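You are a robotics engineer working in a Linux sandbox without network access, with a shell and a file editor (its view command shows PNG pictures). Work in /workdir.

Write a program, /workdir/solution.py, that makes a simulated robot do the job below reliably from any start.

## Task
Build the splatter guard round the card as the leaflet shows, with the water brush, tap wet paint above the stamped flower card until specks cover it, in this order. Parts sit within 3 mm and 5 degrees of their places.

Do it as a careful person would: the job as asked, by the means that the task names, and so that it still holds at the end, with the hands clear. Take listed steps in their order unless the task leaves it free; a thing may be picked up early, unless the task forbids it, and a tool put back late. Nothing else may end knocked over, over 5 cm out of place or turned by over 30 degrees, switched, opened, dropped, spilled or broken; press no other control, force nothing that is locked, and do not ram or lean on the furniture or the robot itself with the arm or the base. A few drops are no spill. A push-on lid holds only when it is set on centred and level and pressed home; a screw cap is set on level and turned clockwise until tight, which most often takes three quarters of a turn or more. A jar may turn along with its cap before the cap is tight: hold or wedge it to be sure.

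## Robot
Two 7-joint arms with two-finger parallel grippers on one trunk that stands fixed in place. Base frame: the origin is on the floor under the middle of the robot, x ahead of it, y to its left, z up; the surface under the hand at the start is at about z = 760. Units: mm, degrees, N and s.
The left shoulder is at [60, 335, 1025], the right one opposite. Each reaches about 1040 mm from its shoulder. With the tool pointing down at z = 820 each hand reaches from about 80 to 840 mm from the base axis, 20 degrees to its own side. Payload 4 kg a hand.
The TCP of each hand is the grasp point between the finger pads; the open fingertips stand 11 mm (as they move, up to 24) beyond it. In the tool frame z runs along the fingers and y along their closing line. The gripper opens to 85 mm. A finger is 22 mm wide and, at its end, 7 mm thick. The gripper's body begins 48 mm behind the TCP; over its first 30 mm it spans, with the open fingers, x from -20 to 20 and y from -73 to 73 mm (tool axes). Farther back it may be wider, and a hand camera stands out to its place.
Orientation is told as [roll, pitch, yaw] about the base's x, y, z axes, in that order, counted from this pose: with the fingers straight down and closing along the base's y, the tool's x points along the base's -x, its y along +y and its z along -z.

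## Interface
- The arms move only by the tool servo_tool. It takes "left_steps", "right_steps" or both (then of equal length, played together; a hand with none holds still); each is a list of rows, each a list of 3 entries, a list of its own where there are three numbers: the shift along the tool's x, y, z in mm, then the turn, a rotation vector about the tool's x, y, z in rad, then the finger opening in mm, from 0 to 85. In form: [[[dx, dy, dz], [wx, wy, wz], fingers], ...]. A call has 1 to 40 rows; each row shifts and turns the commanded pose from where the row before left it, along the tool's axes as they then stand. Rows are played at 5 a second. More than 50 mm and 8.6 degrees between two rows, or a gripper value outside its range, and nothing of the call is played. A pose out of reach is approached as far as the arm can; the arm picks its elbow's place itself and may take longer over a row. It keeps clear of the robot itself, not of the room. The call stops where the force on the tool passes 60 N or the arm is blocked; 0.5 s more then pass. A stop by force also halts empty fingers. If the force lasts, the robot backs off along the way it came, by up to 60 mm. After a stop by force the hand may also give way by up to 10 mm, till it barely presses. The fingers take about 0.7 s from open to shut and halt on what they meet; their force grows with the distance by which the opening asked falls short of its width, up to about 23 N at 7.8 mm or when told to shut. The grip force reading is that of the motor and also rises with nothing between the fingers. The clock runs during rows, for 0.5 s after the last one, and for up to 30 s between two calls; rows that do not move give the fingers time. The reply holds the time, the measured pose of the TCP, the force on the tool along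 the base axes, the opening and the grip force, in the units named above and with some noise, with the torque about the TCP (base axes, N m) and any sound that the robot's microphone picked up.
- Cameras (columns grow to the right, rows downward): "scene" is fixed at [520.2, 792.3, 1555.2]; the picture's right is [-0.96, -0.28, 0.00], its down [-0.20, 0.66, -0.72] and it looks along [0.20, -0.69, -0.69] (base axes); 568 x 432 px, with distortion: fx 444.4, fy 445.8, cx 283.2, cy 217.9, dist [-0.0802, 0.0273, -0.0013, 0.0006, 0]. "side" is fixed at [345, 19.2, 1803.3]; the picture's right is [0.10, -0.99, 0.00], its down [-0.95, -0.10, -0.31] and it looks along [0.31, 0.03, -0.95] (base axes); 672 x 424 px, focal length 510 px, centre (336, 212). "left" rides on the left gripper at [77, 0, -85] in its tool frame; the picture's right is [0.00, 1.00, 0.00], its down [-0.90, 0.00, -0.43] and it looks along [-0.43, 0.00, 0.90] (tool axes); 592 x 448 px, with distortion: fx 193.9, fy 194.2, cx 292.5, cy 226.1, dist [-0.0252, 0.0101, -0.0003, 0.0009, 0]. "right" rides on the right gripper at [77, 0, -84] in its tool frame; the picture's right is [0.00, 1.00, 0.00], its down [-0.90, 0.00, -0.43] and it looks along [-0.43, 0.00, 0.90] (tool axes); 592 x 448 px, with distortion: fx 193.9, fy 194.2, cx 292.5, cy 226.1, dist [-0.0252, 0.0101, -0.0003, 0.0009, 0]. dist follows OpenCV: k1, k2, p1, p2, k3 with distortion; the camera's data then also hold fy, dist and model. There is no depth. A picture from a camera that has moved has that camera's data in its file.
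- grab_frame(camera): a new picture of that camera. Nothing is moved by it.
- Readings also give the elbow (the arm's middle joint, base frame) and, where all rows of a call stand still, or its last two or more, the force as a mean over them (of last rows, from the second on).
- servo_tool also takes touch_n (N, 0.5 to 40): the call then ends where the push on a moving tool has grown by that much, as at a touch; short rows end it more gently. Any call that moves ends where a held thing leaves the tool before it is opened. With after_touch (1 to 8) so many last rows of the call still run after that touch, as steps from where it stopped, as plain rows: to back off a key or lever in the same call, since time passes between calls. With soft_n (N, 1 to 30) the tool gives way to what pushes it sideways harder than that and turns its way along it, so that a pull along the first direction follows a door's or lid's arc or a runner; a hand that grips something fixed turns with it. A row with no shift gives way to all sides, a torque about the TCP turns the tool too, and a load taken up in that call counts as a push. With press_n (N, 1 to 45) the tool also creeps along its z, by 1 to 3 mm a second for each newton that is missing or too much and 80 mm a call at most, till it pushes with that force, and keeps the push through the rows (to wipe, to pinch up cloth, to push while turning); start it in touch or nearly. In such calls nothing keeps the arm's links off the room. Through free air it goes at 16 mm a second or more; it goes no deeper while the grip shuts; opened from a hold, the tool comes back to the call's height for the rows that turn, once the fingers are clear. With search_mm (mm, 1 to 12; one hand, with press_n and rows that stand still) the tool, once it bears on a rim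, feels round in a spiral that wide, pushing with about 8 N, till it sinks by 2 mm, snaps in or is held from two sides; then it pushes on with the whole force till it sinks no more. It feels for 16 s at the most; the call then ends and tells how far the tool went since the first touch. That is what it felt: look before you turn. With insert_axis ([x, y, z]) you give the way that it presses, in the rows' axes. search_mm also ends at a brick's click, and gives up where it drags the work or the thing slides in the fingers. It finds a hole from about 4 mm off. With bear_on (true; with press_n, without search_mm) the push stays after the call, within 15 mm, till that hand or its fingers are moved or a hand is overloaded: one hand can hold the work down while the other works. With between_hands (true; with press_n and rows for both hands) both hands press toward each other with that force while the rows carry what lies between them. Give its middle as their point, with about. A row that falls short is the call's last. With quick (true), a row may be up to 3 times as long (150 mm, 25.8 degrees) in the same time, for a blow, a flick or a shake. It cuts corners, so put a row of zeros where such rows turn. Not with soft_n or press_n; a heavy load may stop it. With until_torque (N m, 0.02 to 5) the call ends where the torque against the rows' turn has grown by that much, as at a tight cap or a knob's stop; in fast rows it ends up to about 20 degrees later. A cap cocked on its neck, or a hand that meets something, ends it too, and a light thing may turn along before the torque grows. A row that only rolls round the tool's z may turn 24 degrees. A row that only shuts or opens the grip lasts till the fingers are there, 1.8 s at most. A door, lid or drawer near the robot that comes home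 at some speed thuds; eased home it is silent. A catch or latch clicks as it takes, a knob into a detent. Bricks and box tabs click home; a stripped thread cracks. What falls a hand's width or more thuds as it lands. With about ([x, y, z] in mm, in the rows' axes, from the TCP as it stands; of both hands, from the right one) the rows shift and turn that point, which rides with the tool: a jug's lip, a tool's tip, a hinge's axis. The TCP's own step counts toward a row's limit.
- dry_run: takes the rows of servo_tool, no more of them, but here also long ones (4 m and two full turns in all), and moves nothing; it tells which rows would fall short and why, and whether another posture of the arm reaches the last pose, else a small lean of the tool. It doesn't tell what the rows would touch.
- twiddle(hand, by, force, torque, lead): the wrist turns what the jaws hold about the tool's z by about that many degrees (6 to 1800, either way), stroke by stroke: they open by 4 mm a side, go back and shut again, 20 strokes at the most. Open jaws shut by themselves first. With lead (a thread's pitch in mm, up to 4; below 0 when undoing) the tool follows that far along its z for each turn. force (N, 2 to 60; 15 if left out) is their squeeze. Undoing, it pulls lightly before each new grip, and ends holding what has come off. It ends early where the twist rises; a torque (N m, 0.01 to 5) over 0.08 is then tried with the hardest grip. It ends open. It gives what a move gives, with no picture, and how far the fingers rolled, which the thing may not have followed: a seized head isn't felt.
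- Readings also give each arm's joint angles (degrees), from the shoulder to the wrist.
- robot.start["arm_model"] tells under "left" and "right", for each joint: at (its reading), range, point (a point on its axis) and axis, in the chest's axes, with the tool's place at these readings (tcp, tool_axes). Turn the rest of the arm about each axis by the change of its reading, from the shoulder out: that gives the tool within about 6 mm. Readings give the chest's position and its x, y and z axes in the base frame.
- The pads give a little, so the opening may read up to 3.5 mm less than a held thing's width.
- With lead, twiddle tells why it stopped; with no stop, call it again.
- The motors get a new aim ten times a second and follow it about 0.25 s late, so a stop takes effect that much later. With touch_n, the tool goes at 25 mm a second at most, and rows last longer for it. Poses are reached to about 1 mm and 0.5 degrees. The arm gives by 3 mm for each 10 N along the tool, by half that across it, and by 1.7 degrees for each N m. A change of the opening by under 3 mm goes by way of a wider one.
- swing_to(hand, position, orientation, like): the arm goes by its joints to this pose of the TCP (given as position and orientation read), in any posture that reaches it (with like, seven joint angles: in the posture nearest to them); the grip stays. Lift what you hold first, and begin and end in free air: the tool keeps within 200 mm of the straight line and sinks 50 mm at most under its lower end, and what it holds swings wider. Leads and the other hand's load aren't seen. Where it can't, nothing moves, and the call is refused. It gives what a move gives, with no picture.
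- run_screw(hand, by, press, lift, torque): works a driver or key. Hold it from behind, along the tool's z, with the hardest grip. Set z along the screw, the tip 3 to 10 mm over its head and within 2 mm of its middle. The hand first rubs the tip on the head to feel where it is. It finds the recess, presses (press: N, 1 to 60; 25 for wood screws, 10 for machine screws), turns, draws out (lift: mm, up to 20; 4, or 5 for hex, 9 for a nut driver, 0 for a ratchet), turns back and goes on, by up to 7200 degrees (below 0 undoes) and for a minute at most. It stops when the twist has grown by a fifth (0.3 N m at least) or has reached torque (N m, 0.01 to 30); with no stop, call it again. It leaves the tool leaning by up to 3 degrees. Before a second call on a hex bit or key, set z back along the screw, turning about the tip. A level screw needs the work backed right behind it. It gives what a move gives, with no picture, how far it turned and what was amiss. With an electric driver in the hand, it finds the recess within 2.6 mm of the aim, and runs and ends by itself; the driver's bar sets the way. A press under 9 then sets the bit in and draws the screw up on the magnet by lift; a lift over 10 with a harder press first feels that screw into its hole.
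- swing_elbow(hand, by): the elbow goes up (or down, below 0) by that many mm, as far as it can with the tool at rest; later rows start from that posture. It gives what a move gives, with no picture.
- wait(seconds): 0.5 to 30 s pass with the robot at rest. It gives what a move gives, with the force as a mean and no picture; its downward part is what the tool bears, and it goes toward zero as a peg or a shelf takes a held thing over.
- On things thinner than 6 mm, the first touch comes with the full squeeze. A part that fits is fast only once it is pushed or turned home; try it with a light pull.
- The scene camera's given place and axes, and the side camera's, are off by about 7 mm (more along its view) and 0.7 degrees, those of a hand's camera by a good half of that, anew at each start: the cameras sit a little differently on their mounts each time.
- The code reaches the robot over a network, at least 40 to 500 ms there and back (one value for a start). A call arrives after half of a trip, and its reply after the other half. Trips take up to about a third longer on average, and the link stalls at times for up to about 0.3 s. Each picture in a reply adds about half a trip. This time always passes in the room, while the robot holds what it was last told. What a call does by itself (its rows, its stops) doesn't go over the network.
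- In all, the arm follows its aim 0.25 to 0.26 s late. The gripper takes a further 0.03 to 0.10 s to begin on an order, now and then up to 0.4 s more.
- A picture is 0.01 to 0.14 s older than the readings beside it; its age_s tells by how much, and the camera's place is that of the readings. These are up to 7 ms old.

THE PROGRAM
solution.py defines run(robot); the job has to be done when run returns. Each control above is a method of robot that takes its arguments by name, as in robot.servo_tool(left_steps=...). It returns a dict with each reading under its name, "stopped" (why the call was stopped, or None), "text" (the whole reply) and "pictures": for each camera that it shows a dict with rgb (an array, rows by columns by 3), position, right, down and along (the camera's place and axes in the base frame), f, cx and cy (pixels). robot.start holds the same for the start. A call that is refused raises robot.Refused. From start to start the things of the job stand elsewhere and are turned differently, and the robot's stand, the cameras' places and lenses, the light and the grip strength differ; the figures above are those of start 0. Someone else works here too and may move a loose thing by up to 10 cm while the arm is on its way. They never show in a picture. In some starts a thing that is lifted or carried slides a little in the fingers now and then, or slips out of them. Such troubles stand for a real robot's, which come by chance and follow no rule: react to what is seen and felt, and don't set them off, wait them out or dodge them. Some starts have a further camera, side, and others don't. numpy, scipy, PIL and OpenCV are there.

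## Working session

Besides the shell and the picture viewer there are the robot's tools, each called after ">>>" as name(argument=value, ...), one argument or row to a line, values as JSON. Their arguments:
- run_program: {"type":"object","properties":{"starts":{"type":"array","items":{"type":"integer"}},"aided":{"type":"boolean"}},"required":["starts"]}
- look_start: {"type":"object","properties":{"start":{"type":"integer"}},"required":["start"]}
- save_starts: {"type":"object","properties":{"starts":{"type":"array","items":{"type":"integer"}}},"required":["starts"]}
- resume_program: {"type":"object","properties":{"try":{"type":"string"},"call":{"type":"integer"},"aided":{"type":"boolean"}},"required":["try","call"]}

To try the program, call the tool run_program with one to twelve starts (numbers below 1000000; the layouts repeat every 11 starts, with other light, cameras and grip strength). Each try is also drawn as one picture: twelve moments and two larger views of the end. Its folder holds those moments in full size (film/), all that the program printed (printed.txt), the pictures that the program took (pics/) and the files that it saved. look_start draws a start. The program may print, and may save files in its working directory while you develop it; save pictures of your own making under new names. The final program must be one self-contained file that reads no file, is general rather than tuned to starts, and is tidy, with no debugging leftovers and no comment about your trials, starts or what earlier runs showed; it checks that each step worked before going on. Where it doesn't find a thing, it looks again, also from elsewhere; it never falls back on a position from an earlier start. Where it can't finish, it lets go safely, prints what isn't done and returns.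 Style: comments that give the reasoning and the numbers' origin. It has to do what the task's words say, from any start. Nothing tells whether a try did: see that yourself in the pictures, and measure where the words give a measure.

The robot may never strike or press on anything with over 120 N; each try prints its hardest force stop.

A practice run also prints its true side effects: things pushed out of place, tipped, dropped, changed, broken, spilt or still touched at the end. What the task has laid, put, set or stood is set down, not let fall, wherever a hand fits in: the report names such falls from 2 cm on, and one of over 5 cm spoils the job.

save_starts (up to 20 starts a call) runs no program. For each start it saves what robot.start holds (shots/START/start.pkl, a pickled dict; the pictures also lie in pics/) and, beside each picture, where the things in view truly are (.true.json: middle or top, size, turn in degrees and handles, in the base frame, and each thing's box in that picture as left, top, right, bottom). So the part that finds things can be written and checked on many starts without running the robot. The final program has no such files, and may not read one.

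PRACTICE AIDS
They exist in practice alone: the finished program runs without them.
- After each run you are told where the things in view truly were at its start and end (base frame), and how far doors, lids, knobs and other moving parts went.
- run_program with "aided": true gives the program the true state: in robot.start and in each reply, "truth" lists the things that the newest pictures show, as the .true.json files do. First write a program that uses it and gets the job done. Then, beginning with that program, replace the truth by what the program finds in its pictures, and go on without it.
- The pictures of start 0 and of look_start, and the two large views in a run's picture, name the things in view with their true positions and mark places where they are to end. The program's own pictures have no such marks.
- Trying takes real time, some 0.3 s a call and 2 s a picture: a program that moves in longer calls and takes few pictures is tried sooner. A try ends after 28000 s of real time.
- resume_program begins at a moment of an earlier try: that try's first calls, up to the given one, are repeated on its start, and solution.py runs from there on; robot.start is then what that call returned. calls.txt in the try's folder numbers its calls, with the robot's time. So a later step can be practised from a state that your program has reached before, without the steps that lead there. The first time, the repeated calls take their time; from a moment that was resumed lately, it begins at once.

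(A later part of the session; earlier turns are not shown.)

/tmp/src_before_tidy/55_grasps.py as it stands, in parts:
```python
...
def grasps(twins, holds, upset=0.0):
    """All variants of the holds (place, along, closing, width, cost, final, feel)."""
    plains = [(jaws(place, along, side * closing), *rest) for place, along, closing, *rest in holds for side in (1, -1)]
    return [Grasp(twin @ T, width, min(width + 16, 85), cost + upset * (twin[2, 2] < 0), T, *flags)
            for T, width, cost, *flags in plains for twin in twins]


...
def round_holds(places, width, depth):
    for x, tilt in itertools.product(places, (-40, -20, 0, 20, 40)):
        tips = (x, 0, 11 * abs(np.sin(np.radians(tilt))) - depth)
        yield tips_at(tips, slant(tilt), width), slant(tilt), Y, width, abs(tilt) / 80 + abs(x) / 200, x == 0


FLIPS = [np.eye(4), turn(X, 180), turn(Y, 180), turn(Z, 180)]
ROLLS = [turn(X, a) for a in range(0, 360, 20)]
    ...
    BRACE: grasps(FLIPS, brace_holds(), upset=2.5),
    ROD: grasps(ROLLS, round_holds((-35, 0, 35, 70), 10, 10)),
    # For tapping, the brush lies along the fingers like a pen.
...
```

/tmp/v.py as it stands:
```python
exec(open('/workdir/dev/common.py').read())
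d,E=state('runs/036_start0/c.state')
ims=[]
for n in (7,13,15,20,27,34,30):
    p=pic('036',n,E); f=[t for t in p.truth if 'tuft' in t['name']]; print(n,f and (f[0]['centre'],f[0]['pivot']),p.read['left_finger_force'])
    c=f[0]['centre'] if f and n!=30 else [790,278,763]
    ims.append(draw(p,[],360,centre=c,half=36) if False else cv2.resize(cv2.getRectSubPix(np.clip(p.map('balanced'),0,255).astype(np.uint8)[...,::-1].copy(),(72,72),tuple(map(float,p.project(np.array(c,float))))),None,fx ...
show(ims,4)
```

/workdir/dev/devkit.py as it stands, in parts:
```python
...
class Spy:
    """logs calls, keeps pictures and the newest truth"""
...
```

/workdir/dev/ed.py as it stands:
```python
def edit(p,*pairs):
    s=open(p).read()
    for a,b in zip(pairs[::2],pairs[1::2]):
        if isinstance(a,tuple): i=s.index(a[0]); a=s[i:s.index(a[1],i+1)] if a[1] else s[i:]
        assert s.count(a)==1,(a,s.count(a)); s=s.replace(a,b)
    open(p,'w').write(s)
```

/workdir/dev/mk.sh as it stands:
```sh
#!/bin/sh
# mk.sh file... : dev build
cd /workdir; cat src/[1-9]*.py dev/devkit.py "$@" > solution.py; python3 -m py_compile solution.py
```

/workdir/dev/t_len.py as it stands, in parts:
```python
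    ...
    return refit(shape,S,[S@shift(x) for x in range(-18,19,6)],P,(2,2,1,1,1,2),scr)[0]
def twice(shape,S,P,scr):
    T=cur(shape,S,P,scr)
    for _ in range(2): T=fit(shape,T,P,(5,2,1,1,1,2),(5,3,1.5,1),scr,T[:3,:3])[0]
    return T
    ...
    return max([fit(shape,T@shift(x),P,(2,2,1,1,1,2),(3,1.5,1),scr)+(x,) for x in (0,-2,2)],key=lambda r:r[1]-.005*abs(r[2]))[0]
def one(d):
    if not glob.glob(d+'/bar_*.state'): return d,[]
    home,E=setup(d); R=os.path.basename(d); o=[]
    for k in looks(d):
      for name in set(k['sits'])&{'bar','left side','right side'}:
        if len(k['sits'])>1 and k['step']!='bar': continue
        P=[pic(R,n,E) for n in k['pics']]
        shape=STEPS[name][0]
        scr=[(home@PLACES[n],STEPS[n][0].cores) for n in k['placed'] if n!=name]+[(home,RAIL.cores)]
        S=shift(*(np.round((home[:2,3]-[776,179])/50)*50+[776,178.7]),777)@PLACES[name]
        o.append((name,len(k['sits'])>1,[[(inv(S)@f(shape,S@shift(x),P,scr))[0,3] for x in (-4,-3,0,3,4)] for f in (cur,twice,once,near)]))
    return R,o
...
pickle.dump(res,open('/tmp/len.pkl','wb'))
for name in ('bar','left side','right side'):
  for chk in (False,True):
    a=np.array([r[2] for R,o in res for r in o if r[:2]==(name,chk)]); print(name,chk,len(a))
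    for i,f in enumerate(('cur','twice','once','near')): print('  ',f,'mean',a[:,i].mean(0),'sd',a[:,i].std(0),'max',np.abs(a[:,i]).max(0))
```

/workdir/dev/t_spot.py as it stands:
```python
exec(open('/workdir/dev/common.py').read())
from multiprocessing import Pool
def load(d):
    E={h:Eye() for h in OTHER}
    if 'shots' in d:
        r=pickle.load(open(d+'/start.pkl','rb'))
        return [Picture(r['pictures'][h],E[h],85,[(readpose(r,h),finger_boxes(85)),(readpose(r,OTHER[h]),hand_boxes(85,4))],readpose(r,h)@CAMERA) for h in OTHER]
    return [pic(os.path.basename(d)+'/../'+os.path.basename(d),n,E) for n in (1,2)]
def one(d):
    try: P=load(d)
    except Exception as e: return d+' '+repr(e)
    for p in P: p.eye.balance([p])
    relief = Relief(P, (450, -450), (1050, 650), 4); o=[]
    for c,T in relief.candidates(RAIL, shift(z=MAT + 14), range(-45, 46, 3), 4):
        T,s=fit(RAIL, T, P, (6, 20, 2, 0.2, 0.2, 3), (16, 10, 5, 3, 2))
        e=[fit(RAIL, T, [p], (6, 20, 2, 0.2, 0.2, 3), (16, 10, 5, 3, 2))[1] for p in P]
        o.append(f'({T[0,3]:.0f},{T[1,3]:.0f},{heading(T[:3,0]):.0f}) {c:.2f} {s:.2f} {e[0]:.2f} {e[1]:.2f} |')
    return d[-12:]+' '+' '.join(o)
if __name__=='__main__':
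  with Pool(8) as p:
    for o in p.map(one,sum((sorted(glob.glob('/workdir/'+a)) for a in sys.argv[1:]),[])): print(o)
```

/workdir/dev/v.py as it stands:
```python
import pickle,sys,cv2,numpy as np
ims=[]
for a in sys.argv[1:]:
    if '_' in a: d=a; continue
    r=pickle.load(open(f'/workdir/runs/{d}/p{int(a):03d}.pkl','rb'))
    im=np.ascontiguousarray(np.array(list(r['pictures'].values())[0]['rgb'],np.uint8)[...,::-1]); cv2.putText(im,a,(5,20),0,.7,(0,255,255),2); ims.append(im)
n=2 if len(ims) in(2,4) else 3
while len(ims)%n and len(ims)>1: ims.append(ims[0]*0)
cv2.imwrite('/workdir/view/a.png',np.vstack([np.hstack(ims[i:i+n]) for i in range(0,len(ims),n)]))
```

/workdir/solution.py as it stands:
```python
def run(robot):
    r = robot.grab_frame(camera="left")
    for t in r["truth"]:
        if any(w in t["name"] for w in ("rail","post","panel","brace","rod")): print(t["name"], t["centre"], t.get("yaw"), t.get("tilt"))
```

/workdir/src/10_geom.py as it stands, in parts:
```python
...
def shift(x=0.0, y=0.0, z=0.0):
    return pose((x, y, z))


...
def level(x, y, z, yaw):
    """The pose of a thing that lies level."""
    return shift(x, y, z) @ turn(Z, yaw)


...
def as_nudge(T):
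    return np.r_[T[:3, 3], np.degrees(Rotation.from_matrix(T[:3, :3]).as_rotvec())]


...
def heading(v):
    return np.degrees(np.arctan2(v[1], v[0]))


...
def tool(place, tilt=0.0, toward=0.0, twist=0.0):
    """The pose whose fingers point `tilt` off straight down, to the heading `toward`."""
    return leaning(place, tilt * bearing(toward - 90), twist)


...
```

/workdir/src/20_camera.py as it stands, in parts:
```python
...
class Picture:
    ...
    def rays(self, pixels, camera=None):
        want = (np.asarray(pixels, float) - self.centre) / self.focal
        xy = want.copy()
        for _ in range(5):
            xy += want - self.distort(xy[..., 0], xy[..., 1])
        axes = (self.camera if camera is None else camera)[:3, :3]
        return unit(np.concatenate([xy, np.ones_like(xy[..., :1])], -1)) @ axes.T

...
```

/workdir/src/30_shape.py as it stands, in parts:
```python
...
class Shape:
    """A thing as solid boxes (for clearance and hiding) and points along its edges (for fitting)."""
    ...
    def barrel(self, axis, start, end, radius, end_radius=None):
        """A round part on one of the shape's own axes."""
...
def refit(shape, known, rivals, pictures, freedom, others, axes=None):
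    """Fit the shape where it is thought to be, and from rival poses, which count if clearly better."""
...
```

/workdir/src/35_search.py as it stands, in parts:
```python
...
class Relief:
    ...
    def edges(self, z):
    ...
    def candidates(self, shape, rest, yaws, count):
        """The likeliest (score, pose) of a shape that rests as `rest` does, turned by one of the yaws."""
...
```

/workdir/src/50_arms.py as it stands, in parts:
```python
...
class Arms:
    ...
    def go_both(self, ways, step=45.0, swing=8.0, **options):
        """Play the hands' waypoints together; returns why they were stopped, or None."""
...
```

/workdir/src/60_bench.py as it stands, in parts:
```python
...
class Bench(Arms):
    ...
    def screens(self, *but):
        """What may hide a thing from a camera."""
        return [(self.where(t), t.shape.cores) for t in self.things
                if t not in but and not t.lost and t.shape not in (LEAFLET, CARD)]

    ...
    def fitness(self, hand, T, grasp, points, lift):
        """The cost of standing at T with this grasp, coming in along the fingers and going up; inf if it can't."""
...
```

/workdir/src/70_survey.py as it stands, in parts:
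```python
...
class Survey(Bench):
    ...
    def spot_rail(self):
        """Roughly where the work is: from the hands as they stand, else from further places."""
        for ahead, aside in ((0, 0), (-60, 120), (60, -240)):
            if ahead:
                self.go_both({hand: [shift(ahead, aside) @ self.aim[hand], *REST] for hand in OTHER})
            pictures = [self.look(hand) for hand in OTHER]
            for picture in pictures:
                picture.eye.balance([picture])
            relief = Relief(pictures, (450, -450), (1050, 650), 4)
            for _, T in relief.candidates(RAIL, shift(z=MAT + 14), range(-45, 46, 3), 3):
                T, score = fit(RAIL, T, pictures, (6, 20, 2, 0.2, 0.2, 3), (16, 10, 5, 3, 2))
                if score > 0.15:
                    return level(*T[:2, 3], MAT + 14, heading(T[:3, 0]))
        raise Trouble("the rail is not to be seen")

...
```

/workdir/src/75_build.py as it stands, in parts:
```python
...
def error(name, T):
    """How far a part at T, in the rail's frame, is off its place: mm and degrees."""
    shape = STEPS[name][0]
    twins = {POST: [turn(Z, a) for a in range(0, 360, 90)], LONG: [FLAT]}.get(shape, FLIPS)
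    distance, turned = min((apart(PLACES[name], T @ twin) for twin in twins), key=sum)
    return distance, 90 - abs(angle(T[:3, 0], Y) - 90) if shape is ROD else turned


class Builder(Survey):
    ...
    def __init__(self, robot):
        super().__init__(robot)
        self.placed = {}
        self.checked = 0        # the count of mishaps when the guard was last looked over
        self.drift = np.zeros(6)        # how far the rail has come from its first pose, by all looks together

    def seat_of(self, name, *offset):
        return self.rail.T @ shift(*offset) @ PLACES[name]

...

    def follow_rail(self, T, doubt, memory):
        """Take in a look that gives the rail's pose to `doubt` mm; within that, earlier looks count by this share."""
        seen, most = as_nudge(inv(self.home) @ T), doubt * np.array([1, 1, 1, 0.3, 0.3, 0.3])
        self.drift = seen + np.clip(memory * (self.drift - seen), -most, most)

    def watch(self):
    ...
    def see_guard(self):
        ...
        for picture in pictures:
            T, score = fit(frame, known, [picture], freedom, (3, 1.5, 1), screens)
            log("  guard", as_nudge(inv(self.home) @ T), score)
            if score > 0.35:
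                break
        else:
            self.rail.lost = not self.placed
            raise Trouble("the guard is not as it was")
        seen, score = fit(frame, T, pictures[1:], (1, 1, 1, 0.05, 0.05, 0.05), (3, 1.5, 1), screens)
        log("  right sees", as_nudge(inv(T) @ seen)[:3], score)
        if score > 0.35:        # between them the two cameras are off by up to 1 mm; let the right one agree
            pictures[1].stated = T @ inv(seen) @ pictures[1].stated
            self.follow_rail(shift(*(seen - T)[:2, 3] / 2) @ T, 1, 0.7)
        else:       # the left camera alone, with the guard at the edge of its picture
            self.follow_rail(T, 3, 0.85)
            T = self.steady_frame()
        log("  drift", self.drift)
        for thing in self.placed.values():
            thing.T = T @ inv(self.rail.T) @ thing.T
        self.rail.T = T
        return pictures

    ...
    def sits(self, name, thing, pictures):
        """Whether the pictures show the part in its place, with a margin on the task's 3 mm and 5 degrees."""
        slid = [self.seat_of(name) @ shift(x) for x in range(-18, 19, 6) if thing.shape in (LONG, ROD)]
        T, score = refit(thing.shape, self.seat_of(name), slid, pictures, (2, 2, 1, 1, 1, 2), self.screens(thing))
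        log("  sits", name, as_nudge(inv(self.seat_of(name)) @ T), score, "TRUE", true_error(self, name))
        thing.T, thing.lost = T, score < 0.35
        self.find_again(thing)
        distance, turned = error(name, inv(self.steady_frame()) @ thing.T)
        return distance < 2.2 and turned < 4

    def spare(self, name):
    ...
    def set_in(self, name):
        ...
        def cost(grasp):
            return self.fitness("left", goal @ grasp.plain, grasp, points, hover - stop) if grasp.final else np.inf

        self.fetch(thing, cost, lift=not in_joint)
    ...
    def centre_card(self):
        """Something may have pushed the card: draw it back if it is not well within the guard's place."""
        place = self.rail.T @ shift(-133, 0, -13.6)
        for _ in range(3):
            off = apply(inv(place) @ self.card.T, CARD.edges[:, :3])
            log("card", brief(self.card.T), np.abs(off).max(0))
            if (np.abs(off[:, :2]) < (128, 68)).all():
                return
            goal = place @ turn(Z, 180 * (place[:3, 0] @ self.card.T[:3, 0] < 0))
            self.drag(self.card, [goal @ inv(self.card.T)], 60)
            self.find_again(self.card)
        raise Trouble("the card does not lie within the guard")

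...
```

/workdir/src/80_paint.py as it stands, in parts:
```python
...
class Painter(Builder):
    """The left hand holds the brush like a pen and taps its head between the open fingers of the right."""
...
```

```bash
cd /workdir; python3 - <<'E'
s=open('dev/t_len.py').read()
a=s.index('def twice'); b=s.index('def one(d)')
s=s[:a]+'''
def K(col,x=103.5,r=8.5,inner=False):
    k=Shape("knobs",col,2).barrel(X,92,104,9).barrel(X,-104,-92,9)
    k.edges=k.edges[:0]
    for e in (X,-X):
        k.rim(x*e,e,r,n=32)
        if inner: k.rim(92.5*e,-e,r,n=32)
    k.edges[:,12]=OUTLINE
    return k
KS=[K('greenish'),K('teal'),K('greenish',inner=True)]
def wide(shape,S,P,scr): return fit(shape,S,P,(4,4,1,1,1,2),(6,4,3,1.5,1),scr)[0]
def mk(k,both=True):
    def f(shape,S,P,scr):
        T=fit(shape,S,P,(2,2,1,1,1,2),(3,1.5,1),scr)[0]
        return fit(k,T,P[:1+both],(5,.01,.01,.01,.01,.01),(6,4,3,1.5,1),scr,T[:3,:3])[0]
    return f
FS=[wide,mk(KS[0]),mk(KS[1]),mk(KS[2]),mk(KS[0],False)]
'''+s[b:]
s=s.replace('(cur,twice,once,near)]))','FS]))').replace("{'bar','left side','right side'}","{'bar'}").replace("('bar','left side','right side')","('bar',)").replace("('cur','twice','once','near')","range(len(FS))")
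s+='''
for R,o in res: print(R[-3:],*[np.array(r[2])[:,2] for r in o])
'''
open('dev/t_len2.py','w').write(s)
E
time python3 dev/t_len2.py '077_*' '080_*'
```

```text
bar False 24
   0 mean [0.02 0.03 0.1  0.16 0.17] sd [1.35 1.36 1.35 1.35 1.36] max [3.59 3.59 3.67 3.75 3.77]
   1 mean [-0.17 -0.1   0.07  0.19  0.02] sd [1.33 1.36 1.36 1.42 1.5 ] max [2.93 3.4  3.53 3.74 3.77]
   2 mean [-0.17 -0.09  0.07  0.52  0.48] sd [1.33 1.36 1.36 1.36 1.64] max [2.93 3.39 3.53 3.74 3.82]
   3 mean [-0.19 -0.12  0.07  0.19 -0.03] sd [1.33 1.36 1.36 1.47 1.59] max [2.83 3.33 3.49 3.74 3.78]
   4 mean [-0.19 -0.11  0.05  0.17  0.16] sd [1.33 1.36 1.36 1.43 1.49] max [2.93 3.4  3.53 3.74 3.77]
bar True 23
   0 mean [-1.03 -0.69 -0.01  0.82  1.17] sd [1.37 1.27 1.36 1.82 1.95] max [4.45 3.97 2.68 4.43 4.71]
   1 mean [-1.74 -1.38 -0.3   0.96  1.48] sd [1.26 1.12 1.01 1.52 1.89] max [4.18 3.39 2.24 3.43 4.52]
   2 mean [-2.05 -1.57 -0.31  1.06  1.61] sd [1.35 1.17 0.94 1.61 1.95] max [4.16 3.22 2.35 3.23 4.6 ]
   3 mean [-1.74 -1.38 -0.3   0.99  1.49] sd [1.26 1.11 1.01 1.55 1.88] max [4.18 3.39 2.22 3.43 4.57]
   4 mean [-1.97 -1.45 -0.19  1.17  1.69] sd [1.34 1.15 0.99 1.7  2.07] max [4.02 3.28 2.29 3.68 4.6 ]
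212 [-0.07 -0.02 -0.02 -0.01 -0.02] [ 0.57  0.2  -0.27  0.2   0.24]
213 [-2.41 -2.51 -2.54 -2.52 -2.53] [ 0.76 -0.06 -0.27 -0.06  0.32]
214 [-0.2  -0.19 -0.25 -0.18 -0.22] [-0.04 -0.17  0.56 -0.17  0.21]
215 [-0.76 -0.66 -0.66 -0.71 -0.66] [-2.68 -1.84 -1.02 -1.84 -1.09]
216 [0.66 0.48 0.42 0.54 0.49] [ 1.87 -0.22  0.51 -0.22  0.25]
217 [-1.67 -1.93 -1.84 -2.03 -1.98] [-0.97 -0.43 -0.46 -0.43 -0.42]
218 [0.99 0.95 0.95 0.98 0.95] [1.98 0.89 0.42 0.89 0.92]
219 [0.54 0.56 0.56 0.56 0.56] [ 0.29 -0.11 -0.09 -0.11  0.14]
220 [-0.87 -0.75 -0.79 -0.76 -0.77] [1.71 0.77 0.01 0.77 0.74]
221 [-1.07 -0.78 -0.67 -0.8  -0.83] [-1.49 -0.87 -0.73 -0.87 -0.65]
222 [3.67 3.53 3.53 3.49 3.53] [-0.41 -0.38 -0.37 -0.39 -0.38] [1.03 0.56 0.2  0.56 0.46]
223 [1.38 1.33 1.33 1.34 1.33] [1.38 0.63 0.35 0.63 0.77]
224 [-0.63 -0.92 -1.07 -0.83 -0.92] [-0.09 -0.51 -0.4  -0.54 -0.5 ]
225 [-1.36 -1.4  -1.29 -1.56 -1.49] [-2.01 -2.24 -2.35 -2.22 -2.29]
226 [-1.21 -1.14 -1.2  -1.16 -1.15] [-1.33 -1.6  -1.68 -1.64 -1.57]
227 [2.06 2.28 2.4  2.18 2.18] [1.67 1.58 1.56 1.58 1.61]
228 [1.59 1.55 1.55 1.51 1.55] [0.77 0.69 0.62 0.69 0.66]
229 [-0.23 -0.21 -0.21 -0.21 -0.21] [-1.7  -1.88 -1.94 -1.92 -1.94]
230 [1.79 1.77 1.77 1.82 1.77] [-0.21 -0.29 -0.25 -0.28 -0.27]
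231
232 [-0.41 -0.5  -0.33 -0.41 -0.57] [-0.11 -0.16 -0.18 -0.13 -0.12]
233 [-0.48 -0.44 -0.43 -0.45 -0.44] [-2.26 -2.01 -2.09 -2.   -2.01]
234 [ 0.14 -0.12 -0.21 -0.04 -0.12] [-0.11 -0.29 -0.25 -0.29 -0.28]
235 [1.31 1.21 1.16 1.25 1.2 ] [0.64 0.55 0.54 0.54 0.56]
real	0m13.288s
user	0m23.967s
sys	0m0.330s
```

```bash
cd /workdir; python3 dev/t_len2.py '080_*' | head -12
```

```text
bar False 11
   0 mean [0.13 0.15 0.23 0.29 0.31] sd [1.19 1.2  1.18 1.17 1.18] max [2.05 2.05 2.06 2.08 2.07]
   1 mean [-0.06  0.02  0.19  0.38  0.09] sd [1.3  1.26 1.22 1.26 1.38] max [2.22 2.22 2.28 2.27 2.28]
   2 mean [-0.06  0.03  0.19  0.73  0.5 ] sd [1.32 1.27 1.24 1.17 1.73] max [2.34 2.35 2.4  2.41 3.82]
   3 mean [-0.08  0.    0.19  0.39  0.07] sd [1.31 1.27 1.22 1.3  1.4 ] max [2.19 2.23 2.18 2.2  2.22]
   4 mean [-0.08 -0.    0.16  0.36  0.07] sd [1.29 1.26 1.22 1.25 1.38] max [2.14 2.15 2.18 2.2  2.21]
bar True 11
   0 mean [-0.54 -0.51 -0.43 -0.36 -0.33] sd [1.21 1.21 1.19 1.17 1.18] max [2.4  2.34 2.26 2.12 2.09]
   1 mean [-0.93 -0.77 -0.56 -0.34 -0.22] sd [1.12 1.15 1.19 1.1  1.09] max [2.43 2.35 2.24 2.05 1.87]
   2 mean [-0.97 -0.79 -0.58 -0.35 -0.19] sd [1.13 1.17 1.21 1.13 1.14] max [2.51 2.45 2.35 2.15 2.  ]
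   3 mean [-0.92 -0.77 -0.56 -0.34 -0.2 ] sd [1.13 1.15 1.19 1.1  1.09] max [2.41 2.33 2.22 2.04 1.88]
   4 mean [-0.9  -0.75 -0.56 -0.37 -0.25] sd [1.13 1.17 1.2  1.12 1.11] max [2.47 2.4  2.29 2.07 1.91]
```

```bash
cd /workdir; cp -r src old/src_080; python3 - <<'E'
exec(open('dev/ed.py').read())
edit('src/75_build.py',
'''    def follow_rail(self, T, doubt, memory):
        """Take in a look that gives the rail's pose to `doubt` mm; within that, earlier looks count by this share."""
        seen, most = as_nudge(inv(self.home) @ T), doubt * np.array([1, 1, 1, 0.3, 0.3, 0.3])
        self.drift = seen + np.clip(memory * (self.drift - seen), -most, most)
''','''    def follow_rail(self, poses, doubt):
        """Average in the poses that the cameras see; follow a jump as far as all agree on it, but for `doubt` mm."""
        seen = np.array([as_nudge(inv(self.home) @ T) for T in poses])
        play = doubt * np.array([1, 1, 1, 0.3, 0.3, 0.3])       # 0.3 degrees make 1 mm at the rod
        self.drift = np.clip(self.drift + 0.15 * (seen - self.drift).sum(0), seen.min(0) - play, seen.max(0) + play)
''',
'''(1, 1, 1, 0.05, 0.05, 0.05), (3, 1.5, 1), screens)
        log("  right sees", as_nudge(inv(T) @ seen)[:3], score)
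''','''(1, 1, 1, 0.05, 0.05, 1), (3, 1.5, 1), screens)
        log("  right sees", as_nudge(inv(T) @ seen)[[0, 1, 2, 5]], score)
''',
'''            pictures[1].stated = T @ inv(seen) @ pictures[1].stated
            self.follow_rail(shift(*(seen - T)[:2, 3] / 2) @ T, 1, 0.7)
''','''            pictures[1].stated = shift(*(T - seen)[:3, 3]) @ pictures[1].stated
            self.follow_rail([T, shift(z=(T - seen)[2, 3]) @ seen], 0.4)
''',
'''self.follow_rail(T, 3, 0.85)''','''self.follow_rail([T], 3)''',
'''        slid = [self.seat_of(name) @ shift(x) for x in range(-18, 19, 6) if thing.shape in (LONG, ROD)]
        T, score = refit(thing.shape, self.seat_of(name), slid, pictures, (2, 2, 1, 1, 1, 2), self.screens(thing))
''','''        shape, seat, screens = thing.shape, self.seat_of(name), self.screens(thing)
        slid = [seat @ shift(x) for x in range(-18, 19, 6) if shape in (LONG, ROD)]
        T, score = refit(shape, seat, slid, pictures, (2, 2, 1, 1, 1, 2), screens)
        if slid:        # only their ends tell how far these have slid, so those get a second, wider pull
            T = fit(shape, T, pictures, (4, 4, 1, 1, 1, 2), (6, 4, 3, 1.5, 1), screens)[0]
''',
'''        return distance < 2.2 and turned < 4
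''','''        # The margin shrinks with each correction, as what is left may be the cameras' own error.
        good = distance < 3 - 0.9 * 0.6 ** self.corrections[name] and turned < 4
        self.corrections[name] += not good and distance < 4
        log("  off", name, distance, good)
        return good
''',
'''        self.checked = 0 ''','''        self.corrections = collections.Counter()
        self.checked = 0 ''',
'''            return self.fitness("left", goal @ grasp.plain, grasp, points, hover - stop) if grasp.final else np.inf
''','''            T = goal @ grasp.plain
            blocks = shape is ROD and T[1, 2] > 0.5     # leaning to the right, it leaves the other hand no view
            return self.fitness("left", T, grasp, points, hover - stop) + blocks if grasp.final else np.inf
''',
'''        for _ in range(3):
            while len(self.placed)''','''        for _ in range(5):
            while len(self.placed)''')
edit('src/55_grasps.py','''    ROD: grasps(ROLLS, round_holds((-35, 0, 35, 70), 10, 10)),''','''    ROD: grasps([roll @ flip for roll in ROLLS for flip in FLIPS[::3]], round_holds((0, 35, 70), 10, 10)),''')
E
sed -n 1,178p src/50_arms.py | head -120; grep -n "def viewing" -A12 src/*.py; grep -n "def tool" -A8 src/*.py
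```

```text
# ---------------------------------------------------------------- moving the arms

HOLD = None                 # in a list of waypoints: a row that stands still
REST = [HOLD, HOLD]         # lets the arm come to rest, so that its reading fits the next picture
OTHER = {"left": "right", "right": "left"}
UPPER_ARM, FOREARM = 421.0, 314.0       # from the arm model
USUAL_POSTURE = [-25, 11, 0, 103, 0, 56, 0]     # elbow up, wrist bent down, the rolling joints mid-range


def middle_twist(hand, T):
    """The twist that has the last joint mid-range: the forearm's heading, elbow a little outward."""
    return heading(T[:3, 3] - WRIST * T[:3, 2] - SHOULDER[hand]) + (-20 if hand == "left" else 20)


def unwound(hand, T, last_joint=0.0):
    """The pose's twist, give or take whole turns, that goes best with this angle of the last joint."""
    near = middle_twist(hand, T) + (-last_joint if hand == "left" else last_joint)
    return near + wrap(lean_and_twist(T)[1] - near)


def strain(hand, T):
    """How awkward a tool pose is for the arm: about 0 if easy, over 1 near a joint's end."""
    wrist = T[:3, 3] - WRIST * T[:3, 2] - SHOULDER[hand]
    d = np.linalg.norm(wrist)
    if not 270 < d < 728 or wrist[0] < 60:
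        return 100.0
    along = (UPPER_ARM ** 2 - FOREARM ** 2 + d ** 2) / (2 * d)
    w = wrist / d
    up = unit(Z - w * w[2])
    swing = np.radians([-50, -25, 0, 25, 50])[:, None]
    elbow = along * w + np.sqrt(UPPER_ARM ** 2 - along ** 2) * (np.cos(swing) * up + np.sin(swing) * np.cross(w, up))
    bend = np.degrees(np.arccos(np.clip(unit(wrist - elbow) @ T[:3, 2], -1, 1))).min()     # joint 6 ends at 117
    twist = abs(wrap(lean_and_twist(T)[1] - middle_twist(hand, T)))                           # joint 7 at 175
    ends = np.array([(d - 620) / 95, (400 - d) / 105, (bend - 70) / 40, (twist - 50) / 105])
    return float(np.maximum(ends, 0).max() ** 3)


class Arms:
    """Turns lists of waypoints into servo rows. A waypoint is a pose, a finger opening or HOLD."""

    def __init__(self, robot):
        self.robot, self.last = robot, robot.start
        self.eyes = {hand: Eye() for hand in OTHER}
        self.order = {hand: min(85.0, self.opening(hand)) for hand in OTHER}
        self.aim, self.twist = {}, {}
        self.came_from = {hand: self.measured(hand) for hand in OTHER}
        for hand in OTHER:
            self.resync(hand)

    def measured(self, hand):
        axes = Rotation.from_euler("xyz", self.last[hand + "_orientation"], degrees=True).as_matrix()
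        return pose(self.last[hand + "_position"], axes @ np.diag([-1.0, 1.0, -1.0]))

    def opening(self, hand):
        return max(float(self.last[hand + "_gripper_width"]), 0.0)

    def force(self, hand):
        return np.array(self.last[hand + "_force"], float)

    def wrist_bend(self, hand):
        return self.last[hand + "_joint angles"][5]

    def path(self, hand, way, step=45.0, swing=8.0):
        """Pose, twist and opening along the waypoints, at most `step` mm and `swing` degrees apart."""
        path = [(self.aim[hand], self.twist[hand], self.order[hand])]
        for goal in way:
            T, twist, opening = path[-1]
            if np.ndim(goal) == 0:
                path.append((T, twist, opening if goal is HOLD else float(goal)))
                continue
            (lean, now), (new_lean, new) = lean_and_twist(T), lean_and_twist(goal)
            now = twist + wrap(now - twist)
            by = wrap(new - now) if abs(wrap(new - now)) < 12 else unwound(hand, goal) - now
            n = int(np.ceil(max(apart(T, goal)[0] / step, np.hypot(np.linalg.norm(new_lean - lean), by) / swing, 1)))
            while True:
                shares = np.arange(1, n + 1) / n
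                poses = [leaning(T[:3, 3] + f * (goal - T)[:3, 3], lean + f * (new_lean - lean), now + f * by)
                         for f in shares]
                if max(apart(a, b)[1] for a, b in zip([T] + poses, poses)) <= swing + 0.3:
                    break
                n += 1
            path += [(U, now + f * by, opening) for U, f in zip(poses, shares)]
        return path

    @staticmethod
    def rows(path):
        steps = [as_nudge(inv(a[0]) @ b[0]) for a, b in zip(path, path[1:])]
        return [[s[:3].tolist(), np.radians(s[3:]).tolist(), end[2]] for s, end in zip(steps, path[1:])]

    def go_both(self, ways, step=45.0, swing=8.0, **options):
        """Play the hands' waypoints together; returns why they were stopped, or None."""
        plans, self.came_from = {}, {hand: self.measured(hand) for hand in OTHER}
        for hand, way in ways.items():
            path = self.path(hand, way, step, swing)
            plans[hand] = self.rows(path)
            self.aim[hand], self.twist[hand], self.order[hand] = path[-1]
        count = max(map(len, plans.values()))
        for hand, rows in plans.items():
            rows += [[[0, 0, 0], [0, 0, 0], self.order[hand]]] * (count - len(rows))
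        for done in range(0, count, 40):        # a call takes 40 rows at most
            steps = {hand + "_steps": rows[done:done + 40] for hand, rows in plans.items()}
            self.last = self.robot.servo_tool(**steps, **options)
            if self.last["stopped"]:
                break
        if self.last["stopped"] or "out of reach" in self.last["text"]:
            for hand in plans:
                self.resync(hand)
        elif not options:
            # Each move ends some 0.7 mm off at random, and the sum of the rows drifts: follow the mean.
            for hand in plans:
                if len(ways[hand]) > 1 and ways[hand][-1] is HOLD and np.linalg.norm(self.force(hand)) < 2.5:
                    self.aim[hand] = self.aim[hand] @ nudge(0.35 * as_nudge(inv(self.aim[hand]) @ self.measured(hand)))
        return self.last["stopped"]

    def go(self, hand, *way, **options):
        return self.go_both({hand: way}, **options)

    def resync(self, hand):
        """Count the next steps from where the tool is, not from where it was sent."""
src/50_arms.py:157:def viewing(target, distance, tilt=0.0, toward=0.0, twist=0.0):
src/50_arms.py-158-    """The tool pose with this lean and twist whose camera looks at the target from that far."""
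src/50_arms.py-159-    T = tool((0, 0, 0), tilt, toward, twist)
src/50_arms.py-160-    return shift(*(target - apply(T @ CAMERA, [0, 0, distance]))) @ T
src/50_arms.py-161-
src/50_arms.py-162-
src/50_arms.py-163-def gap(T, boxes, points):
src/50_arms.py-164-    """The least distance from the points to boxes that stand at pose T; below 0 where one is inside."""
src/50_arms.py-165-    local = apply(inv(T), points)
src/50_arms.py-166-    local = local[((local > boxes[:, 0].min(0) - 40) & (local < boxes[:, 1].max(0) + 40)).all(1)].astype(np.float32)
src/50_arms.py-167-    least = 40.0
src/50_arms.py-168-    for low, high in boxes.astype(np.float32):
src/50_arms.py-169-        out = np.maximum(low - local, local - high)
src/10_geom.py:116:def tool(place, tilt=0.0, toward=0.0, twist=0.0):
src/10_geom.py-117-    """The pose whose fingers point `tilt` off straight down, to the heading `toward`."""
src/10_geom.py-118-    return leaning(place, tilt * bearing(toward - 90), twist)
src/10_geom.py-119-
src/10_geom.py-120-
src/10_geom.py-121-def lean_and_twist(T):
src/10_geom.py-122-    lean = unit(np.cross(-Z, T[:3, 2])) * angle(-Z, T[:3, 2])
src/10_geom.py-123-    upright = Rotation.from_rotvec(-np.radians(lean)).apply(T[:3, 0].copy())
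src/10_geom.py-124-    return lean[:2], heading(upright)
```

```bash
cd /workdir; python3 dev/v.py 080_start231 1 2; python3 dev/t_spot.py 'runs/080_*' 'runs/077_*'
```

```text
080_start224 (822,226,0) 0.32 0.59 0.93 0.70 | (819,290,0) 0.08 0.31 0.63 0.34 | (798,-355,5) 0.05 0.13 0.24 0.12 | (799,-354,3) 0.04 0.13 0.21 0.10 |
080_start225 (779,232,-0) 0.22 0.69 0.98 0.90 | (754,-421,18) 0.08 0.17 0.14 0.22 | (766,-339,14) 0.06 0.15 0.18 0.21 | (784,-416,14) 0.06 0.17 0.16 0.39 |
080_start226 (777,226,-1) 0.32 0.65 0.66 0.85 | (777,226,-1) 0.30 0.64 0.65 0.86 | (762,-411,32) 0.07 0.10 0.06 0.22 | (748,-418,15) 0.06 0.16 0.13 0.33 |
080_start227 (828,162,0) 0.26 0.36 0.60 0.61 | (827,185,-2) 0.18 0.63 0.89 0.69 | (828,-464,30) 0.04 0.11 0.08 0.15 | (815,-465,27) 0.03 0.10 0.08 0.11 |
080_start228 (778,283,-1) 0.53 0.45 0.82 0.50 | (778,283,-1) 0.51 0.45 0.82 0.52 | (782,306,2) 0.47 0.27 0.28 0.36 | (752,-293,-0) 0.08 0.08 0.14 0.08 |
080_start229 (773,175,0) 0.31 0.43 0.85 0.55 | (774,175,0) 0.30 0.42 0.85 0.56 | (783,-459,32) 0.04 0.08 0.08 0.13 | (774,-394,10) 0.04 0.12 0.17 0.13 |
080_start230 (775,222,-0) 0.43 0.62 0.79 0.73 | (775,222,-0) 0.41 0.62 0.78 0.73 | (761,-414,29) 0.06 0.10 0.07 0.20 | (734,-356,31) 0.05 0.07 0.09 0.08 |
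080_start231 (846,-291,10) 0.04 0.15 0.00 0.19 | (867,-323,34) 0.03 0.10 0.00 0.11 | (867,279,1) 0.03 0.47 0.87 0.68 | (879,-285,1) 0.03 0.10 0.00 0.14 |
080_start232 (781,279,0) 0.57 0.74 0.96 0.89 | (779,194,-0) 0.11 0.38 0.37 0.54 | (791,-367,13) 0.07 0.22 0.15 0.34 | (756,-375,18) 0.06 0.17 0.15 0.21 |
080_start233 (824,178,-0) 0.24 0.75 0.73 0.84 | (825,200,-0) 0.22 0.45 0.50 0.75 | (826,255,-1) 0.06 0.33 0.42 0.36 | (760,-385,33) 0.02 0.04 0.04 0.07 |
080_start234 (783,182,0) 0.24 0.93 0.99 0.86 | (785,163,-0) 0.22 0.75 0.72 0.74 | (785,163,-0) 0.21 0.75 0.72 0.74 | (784,120,-0) 0.14 0.59 0.51 0.56 |
080_start235 (835,229,-0) 0.24 0.93 0.93 0.00 | (836,209,-0) 0.21 0.66 0.66 0.00 | (836,252,-0) 0.19 0.63 0.67 0.35 | (800,-430,13) 0.08 0.18 0.14 0.29 |
077_start212 (784,176,2) 0.27 0.59 0.99 0.91 | (777,176,-0) 0.25 0.67 0.99 0.91 | (777,198,-0) 0.22 0.44 0.71 0.63 | (776,112,0) 0.14 0.35 0.53 0.56 |
077_start213 (827,213,-0) 0.25 0.48 0.32 0.62 | (829,238,0) 0.12 0.60 0.47 0.79 | (802,-340,1) 0.05 0.11 0.22 0.15 | (777,-346,23) 0.04 0.11 0.16 0.05 |
077_start214 (782,229,0) 0.45 0.77 0.88 0.84 | (755,-432,15) 0.07 0.21 0.20 0.22 | (738,-363,12) 0.07 0.11 0.15 0.14 | (779,-351,8) 0.07 0.12 0.15 0.17 |
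077_start215 (778,229,0) 0.36 0.74 0.93 0.61 | (776,137,1) 0.10 0.31 0.34 0.27 | (750,-427,17) 0.08 0.15 0.14 0.20 | (730,-350,12) 0.07 0.11 0.14 0.14 |
077_start216 (833,179,0) 0.24 0.69 0.82 0.58 | (829,191,4) 0.23 0.45 0.82 0.75 | (800,-416,33) 0.03 0.11 0.12 0.11 | (803,-451,15) 0.03 0.16 0.12 0.21 |
077_start217 (781,275,0) 0.40 0.48 0.87 0.42 | (754,-381,18) 0.08 0.14 0.15 0.27 | (736,-316,19) 0.07 0.11 0.15 0.09 | (770,-304,16) 0.06 0.12 0.17 0.12 |
077_start218 (767,170,0) 0.41 0.60 0.89 0.63 | (763,-455,30) 0.04 0.08 0.09 0.11 | (718,-390,20) 0.03 0.11 0.17 0.17 | (727,-392,33) 0.03 0.09 0.10 0.10 |
077_start219 (780,225,-0) 0.34 0.53 0.93 0.27 | (744,-381,28) 0.06 0.08 0.07 0.10 | (777,-369,13) 0.06 0.18 0.18 0.17 | (788,-424,13) 0.05 0.21 0.17 0.32 |
077_start220 (864,255,-0) 0.17 0.70 0.70 0.00 | (864,277,-0) 0.16 0.84 0.86 0.00 | (859,-355,33) 0.03 0.13 0.17 0.10 | (829,-291,14) 0.02 0.09 0.16 0.17 |
077_start221 (781,278,-1) 0.21 0.79 0.83 0.80 | (781,278,-1) 0.20 0.79 0.83 0.91 | (780,244,-1) 0.20 0.58 0.55 0.67 | (755,-356,19) 0.04 0.11 0.13 0.19 |
077_start222 (826,162,-0) 0.18 0.53 0.69 0.61 | (825,183,-0) 0.11 0.69 0.98 0.78 | (826,206,-0) 0.08 0.52 0.84 0.78 | (807,-459,29) 0.06 0.11 0.07 0.19 |
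077_start223 (780,163,-0) 0.34 0.50 0.71 0.78 | (780,182,-0) 0.30 0.58 0.97 0.77 | (783,265,-0) 0.05 0.34 0.74 0.35 | (799,64,25) 0.04 0.13 0.13 0.14 |
```

View /workdir/view/a.png

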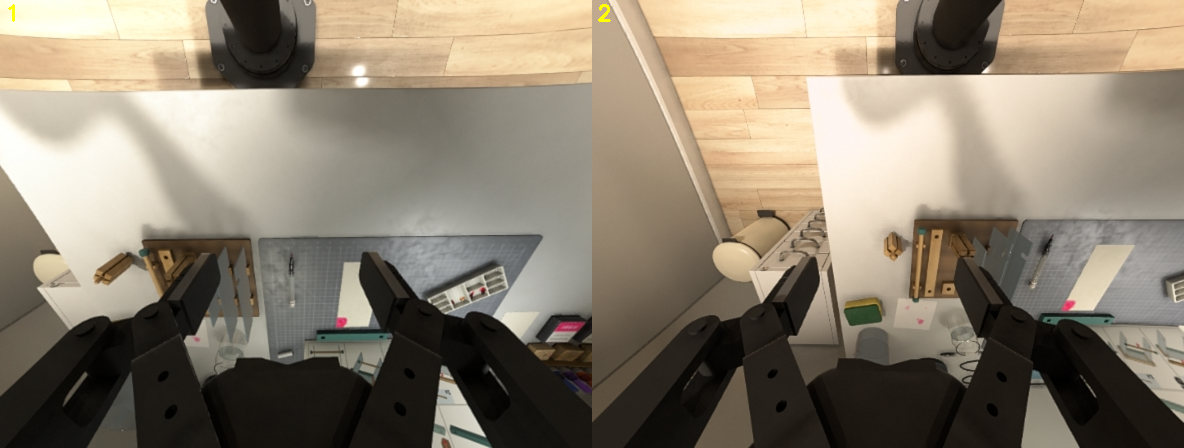

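```bash
cd /workdir; python3 - <<'E'
exec(open('dev/ed.py').read())
edit('src/70_survey.py',
'''        """Roughly where the work is: from the hands as they stand, else from further places."""
        for ahead, aside in ((0, 0), (-60, 120), (60, -240)):
            if ahead:
                self.go_both({hand: [shift(ahead, aside) @ self.aim[hand], *REST] for hand in OTHER})
''','''        """Roughly where the work is: from the hands as they stand, else from other places, looking ahead."""
        for step in (None, (120, 60, 0), (-40, -120, 0)):
            if step:
                self.go_both({hand: [tool(self.aim[hand][:3, 3] + step, 35), *REST] for hand in OTHER})
''',
'''            for _, T in relief.candidates(RAIL, shift(z=MAT + 14), range(-45, 46, 3), 3):
                T, score = fit(RAIL, T, pictures, (6, 20, 2, 0.2, 0.2, 3), (16, 10, 5, 3, 2))
                if score > 0.15:
                    return level(*T[:2, 3], MAT + 14, heading(T[:3, 0]))
''','''            fits = [fit(RAIL, T, pictures, (6, 20, 2, 0.2, 0.2, 3), (16, 10, 5, 3, 2))[::-1]
                    for _, T in relief.candidates(RAIL, shift(z=MAT + 14), range(-45, 46, 3), 8)]
            score, T = max(fits, key=first, default=(0, None))
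            log("spot", [(round(s, 2), U[:2, 3].round().tolist()) for s, U in fits])
            if score > 0.33:        # a modest share, as the cameras do not agree yet
                return level(*T[:2, 3], MAT + 14, heading(T[:3, 0]))
''')
E
cat > dev/main_s.py <<'E'
import builtins
def run(robot):
    global log
    r=Spy(robot); j=Painter(r)
    l0=log
    def log(*a):
        if a[0]=='spot': print(sorted(a[1])[::-1][:1], [x for x in sorted(a[1])[::-1] if not 50<x[1][1]<400][:1])
    try: j.spot_rail()
    except Trouble: pass
E
sh dev/mk.sh dev/main_s.py; sed -i 's/if score > 0.33: /if score > 1.33: /' solution.py; python3 dev/lint.py | grep -v unused
```

```text
UNDEFINED traceback run 2288
unknown self attrs {'HEADINGS'}
```

>>> run_program(
  starts=[231,220,229,228],
  aided=true,
)

```text
start 231: the program ran to its end; ended at 9 s after 8 calls; force stops 0; side effects: none; picture: runs/082_start231/film.png
truly, at the start (base frame, mm): grooved post middle [617.0, -103.0, 812.0], turned -90.0 degrees; long guard panel middle [691.0, 15.0, 805.0], turned 0.0 degrees; grooved post middle [618.0, -248.0, 801.0], turned -38.0 degrees; long guard panel middle [691.0, -23.0, 805.0], turned 0.0 degrees; short guard panel middle [687.0, -61.0, 798.0], turned 0.0 degrees; wooden guard brace middle [687.0, -150.0, 774.0], turned 0.0 degrees; wooden tapping rod middle [687.0, -186.0, 786.0], turned -90.0 degrees; water brush middle [710.0, 116.0, 770.0], turned 90.0 degrees; stamped flower card middle [743.0, 278.0, 763.0], its own corners [[635.0, 322.0, 763.0], [636.0, 233.0, 763.0], [852.0, 235.0, 763.0], [851.0, 323.0, 763.0]], 100% lying open; water brush head middle [640.0, 116.0, 770.0], turned 90.0 degrees; small project board middle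 [687.0, -85.0, 773.0], turned -90.0 degrees
truly, at the end (base frame, mm): grooved post middle [617.0, -103.0, 812.0], turned -90.0 degrees; long guard panel middle [691.0, 15.0, 805.0], turned 0.0 degrees; grooved post middle [618.0, -248.0, 801.0], turned -38.0 degrees; long guard panel middle [691.0, -23.0, 805.0], turned 0.0 degrees; short guard panel middle [687.0, -61.0, 798.0], turned 0.0 degrees; wooden guard brace middle [687.0, -150.0, 774.0], turned 0.0 degrees; wooden tapping rod middle [687.0, -186.0, 786.0], turned -90.0 degrees; water brush middle [710.0, 116.0, 770.0], turned 90.0 degrees; stamped flower card middle [743.0, 278.0, 763.0], its own corners [[635.0, 322.0, 763.0], [636.0, 233.0, 763.0], [852.0, 235.0, 763.0], [851.0, 323.0, 763.0]], 100% lying open; water brush head middle [640.0, 116.0, 770.0], turned 90.0 degrees; small project board middle [687.0, -85.0, 773.0], turned -90.0 degrees; sponge middle [845.0, -325.0, 776.0]
[(0.47, [867.0, 279.0])] [(0.15, [857.0, -354.0])]
[(0.6, [882.0, 286.0])] [(0.11, [859.0, -382.0])]
[(0.64, [881.0, 287.0])] [(0.1, [861.0, -379.0])]

start 220: the program ran to its end; ended at 8 s after 8 calls; force stops 0; side effects: none; picture: runs/082_start220/film.png
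truly, at the start (base frame, mm): grooved post middle [617.0, -103.0, 812.0], turned -90.0 degrees; long guard panel middle [691.0, 15.0, 805.0], turned 0.0 degrees; grooved post middle [618.0, -248.0, 801.0], turned -38.0 degrees; long guard panel middle [691.0, -23.0, 805.0], turned 0.0 degrees; short guard panel middle [687.0, -61.0, 798.0], turned 0.0 degrees; wooden guard brace middle [687.0, -150.0, 774.0], turned 0.0 degrees; wooden tapping rod middle [687.0, -186.0, 786.0], turned -90.0 degrees; water brush middle [710.0, 116.0, 770.0], turned 90.0 degrees; stamped flower card middle [743.0, 279.0, 763.0], its own corners [[635.0, 322.0, 763.0], [636.0, 233.0, 763.0], [852.0, 235.0, 763.0], [851.0, 324.0, 763.0]], 100% lying open; water brush head middle [640.0, 116.0, 770.0], turned 90.0 degrees; small project board middle [687.0, -85.0, 773.0], turned -90.0 degrees; cutting mat middle [801.0, 350.0, 761.0], turned -90.0 degrees
truly, at the end (base frame, mm): grooved post middle [617.0, -103.0, 812.0], turned -90.0 degrees; long guard panel middle [691.0, 15.0, 805.0], turned 0.0 degrees; grooved post middle [618.0, -248.0, 801.0], turned -38.0 degrees; long guard panel middle [691.0, -23.0, 805.0], turned 0.0 degrees; short guard panel middle [687.0, -61.0, 798.0], turned 0.0 degrees; wooden guard brace middle [687.0, -150.0, 774.0], turned 0.0 degrees; wooden tapping rod middle [687.0, -186.0, 786.0], turned -90.0 degrees; water brush middle [710.0, 116.0, 770.0], turned 90.0 degrees; stamped flower card middle [743.0, 279.0, 763.0], its own corners [[635.0, 322.0, 763.0], [636.0, 233.0, 763.0], [852.0, 235.0, 763.0], [851.0, 324.0, 763.0]], 100% lying open; water brush head middle [640.0, 116.0, 770.0], turned 90.0 degrees; small project board middle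 [687.0, -85.0, 773.0], turned -90.0 degrees; rinse jar middle [900.0, -50.0, 801.0], turned -90.0 degrees; cutting mat middle [801.0, 350.0, 761.0], turned -90.0 degrees; green guard rail middle [876.0, 279.0, 770.0], turned -90.0 degrees; black lamp head middle [1005.0, 42.0, 1188.0], turned to -0.0 degrees (shut 0.0, open 35.0); brush cover middle [956.0, 94.0, 771.0], turned 20.0 degrees
truly, parts that move: black lamp head turns from 0 (shut) to 35 (open) degrees: -0 at the start, -0 to -0 on the way, -0 at the end
[(0.84, [864.0, 277.0])] [(0.14, [859.0, -355.0])]
[(0.83, [880.0, 281.0])] [(0.19, [845.0, -367.0])]
[(0.87, [875.0, 281.0])] [(0.15, [847.0, -361.0])]

start 229: the program ran to its end; ended at 10 s after 8 calls; force stops 0; side effects: none; picture: runs/082_start229/film.png
truly, at the start (base frame, mm): grooved post middle [622.0, -355.0, 801.0], turned -130.0 degrees; long guard panel middle [586.0, -103.0, 805.0], turned 0.0 degrees; grooved post middle [558.0, -364.0, 801.0], turned -77.0 degrees; long guard panel middle [586.0, -141.0, 805.0], turned 0.0 degrees; short guard panel middle [582.0, -179.0, 798.0], turned 0.0 degrees; wooden guard brace middle [583.0, -268.0, 774.0], turned 0.0 degrees; wooden tapping rod middle [583.0, -303.0, 786.0], turned -90.0 degrees; water brush middle [610.0, 16.0, 770.0], turned 90.0 degrees; stamped flower card middle [643.0, 178.0, 763.0], its own corners [[535.0, 222.0, 763.0], [536.0, 133.0, 763.0], [752.0, 135.0, 763.0], [751.0, 223.0, 763.0]], 100% lying open; small project board middle [582.0, -203.0, 773.0], turned -90.0 degrees; water brush head middle [540.0, 16.0, 770.0], turned 90.0 degrees; sponge middle [745.0, -425.0, 776.0]; paper towel middle [775.0, -280.0, 760.0], its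 own corners [[721.0, -219.0, 760.0], [710.0, -329.0, 760.0], [829.0, -341.0, 760.0], [840.0, -232.0, 760.0]], 100% lying open; cutting mat middle [701.0, 250.0, 761.0], turned -90.0 degrees
truly, at the end (base frame, mm): grooved post middle [622.0, -355.0, 801.0], turned -130.0 degrees; long guard panel middle [586.0, -103.0, 805.0], turned 0.0 degrees; grooved post middle [558.0, -364.0, 801.0], turned -77.0 degrees; long guard panel middle [586.0, -141.0, 805.0], turned 0.0 degrees; short guard panel middle [582.0, -179.0, 798.0], turned 0.0 degrees; wooden guard brace middle [583.0, -268.0, 774.0], turned 0.0 degrees; wooden tapping rod middle [583.0, -303.0, 786.0], turned -90.0 degrees; water brush middle [610.0, 16.0, 770.0], turned 90.0 degrees; stamped flower card middle [643.0, 178.0, 763.0], its own corners [[535.0, 222.0, 763.0], [536.0, 133.0, 763.0], [752.0, 135.0, 763.0], [751.0, 223.0, 763.0]], 100% lying open; water brush head middle [540.0, 16.0, 770.0], turned 90.0 degrees; small project board middle [582.0, -203.0, 773.0], turned -90.0 degrees; sponge middle [745.0, -425.0, 776.0]; paper towel middle [775.0, -280.0, 760.0], its own corners [[721.0, -219.0, 760.0], [710.0, -329.0, 760.0], [829.0, -341.0, 760.0], [840.0, -232.0, 760.0]], 100% lying open; black lamp head middle [905.0, -58.0, 1188.0], turned to -0.0 degrees (shut 0.0, open 35.0); water jug middle [890.0, -410.0, 832.0], turned -30.0 degrees; rinse jar middle [800.0, -150.0, 801.0], turned -90.0 degrees
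truly, parts that move: black lamp head turns from 0 (shut) to 35 (open) degrees: -0 at the start, -0 to -0 on the way, -0 at the end
[(0.43, [773.0, 175.0])] [(0.12, [774.0, -394.0])]
[(0.4, [775.0, 171.0])] [(0.09, [756.0, -381.0])]
[(0.37, [774.0, 169.0])] [(0.12, [724.0, -389.0])]

start 228: the program ran to its end; ended at 8 s after 8 calls; force stops 0; side effects: none; picture: runs/082_start228/film.png
truly, at the start (base frame, mm): grooved post middle [520.0, -170.0, 795.0], turned 9.0 degrees; long guard panel middle [590.0, 1.0, 805.0], turned -2.0 degrees; grooved post middle [669.0, -153.0, 810.0], turned 10.0 degrees; long guard panel middle [589.0, -37.0, 805.0], turned -2.0 degrees; short guard panel middle [583.0, -75.0, 798.0], turned -2.0 degrees; wooden guard brace middle [536.0, -299.0, 765.0], turned -6.0 degrees; wooden tapping rod middle [579.0, -199.0, 786.0], turned -92.0 degrees; water brush middle [610.0, 116.0, 770.0], turned 90.0 degrees; stamped flower card middle [643.0, 278.0, 763.0], its own corners [[535.0, 322.0, 763.0], [536.0, 233.0, 763.0], [752.0, 235.0, 763.0], [751.0, 323.0, 763.0]], 100% lying open; water brush head middle [540.0, 116.0, 770.0], turned 90.0 degrees; small project board middle [582.0, -99.0, 773.0], turned -92.0 degrees; cutting mat middle [701.0, 350.0, 761.0], turned -90.0 degrees; sponge middle [745.0, -325.0, 776.0]; green guard rail middle [776.0, 279.0, 770.0], turned -90.0 degrees; paper towel middle [775.0, -180.0, 760.0], its own corners [[721.0, -119.0, 760.0], [710.0, -229.0, 760.0], [829.0, -241.0, 760.0], [840.0, -132.0, 760.0]], 100% lying open; porcelain palette middle [620.0, 535.0, 771.0], turned -55.0 degrees
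truly, at the end (base frame, mm): grooved post middle [520.0, -170.0, 795.0], turned 9.0 degrees; long guard panel middle [590.0, 1.0, 805.0], turned -2.0 degrees; grooved post middle [669.0, -153.0, 810.0], turned 10.0 degrees; long guard panel middle [589.0, -37.0, 805.0], turned -2.0 degrees; short guard panel middle [583.0, -75.0, 798.0], turned -2.0 degrees; wooden guard brace middle [536.0, -299.0, 765.0], turned -6.0 degrees; wooden tapping rod middle [579.0, -199.0, 786.0], turned -92.0 degrees; water brush middle [610.0, 116.0, 770.0], turned 90.0 degrees; stamped flower card middle [643.0, 278.0, 763.0], its own corners [[535.0, 322.0, 763.0], [536.0, 233.0, 763.0], [752.0, 235.0, 763.0], [751.0, 323.0, 763.0]], 100% lying open; water brush head middle [540.0, 116.0, 770.0], turned 90.0 degrees; sponge middle [745.0, -325.0, 776.0]; small project board middle [582.0, -99.0, 773.0], turned -92.0 degrees; cutting mat middle [701.0, 350.0, 761.0], turned -90.0 degrees; green guard rail middle [776.0, 279.0, 770.0], turned -90.0 degrees; paper towel middle [775.0, -180.0, 760.0], its own corners [[721.0, -119.0, 760.0], [710.0, -229.0, 760.0], [829.0, -241.0, 760.0], [840.0, -132.0, 760.0]], 100% lying open; water jug middle [890.0, -310.0, 832.0], turned -30.0 degrees
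[(0.45, [778.0, 283.0])] [(0.16, [750.0, -365.0])]
[(0.38, [772.0, 273.0])] [(0.14, [775.0, -372.0])]
[(0.64, [769.0, 276.0])] [(0.15, [734.0, -372.0])]
```

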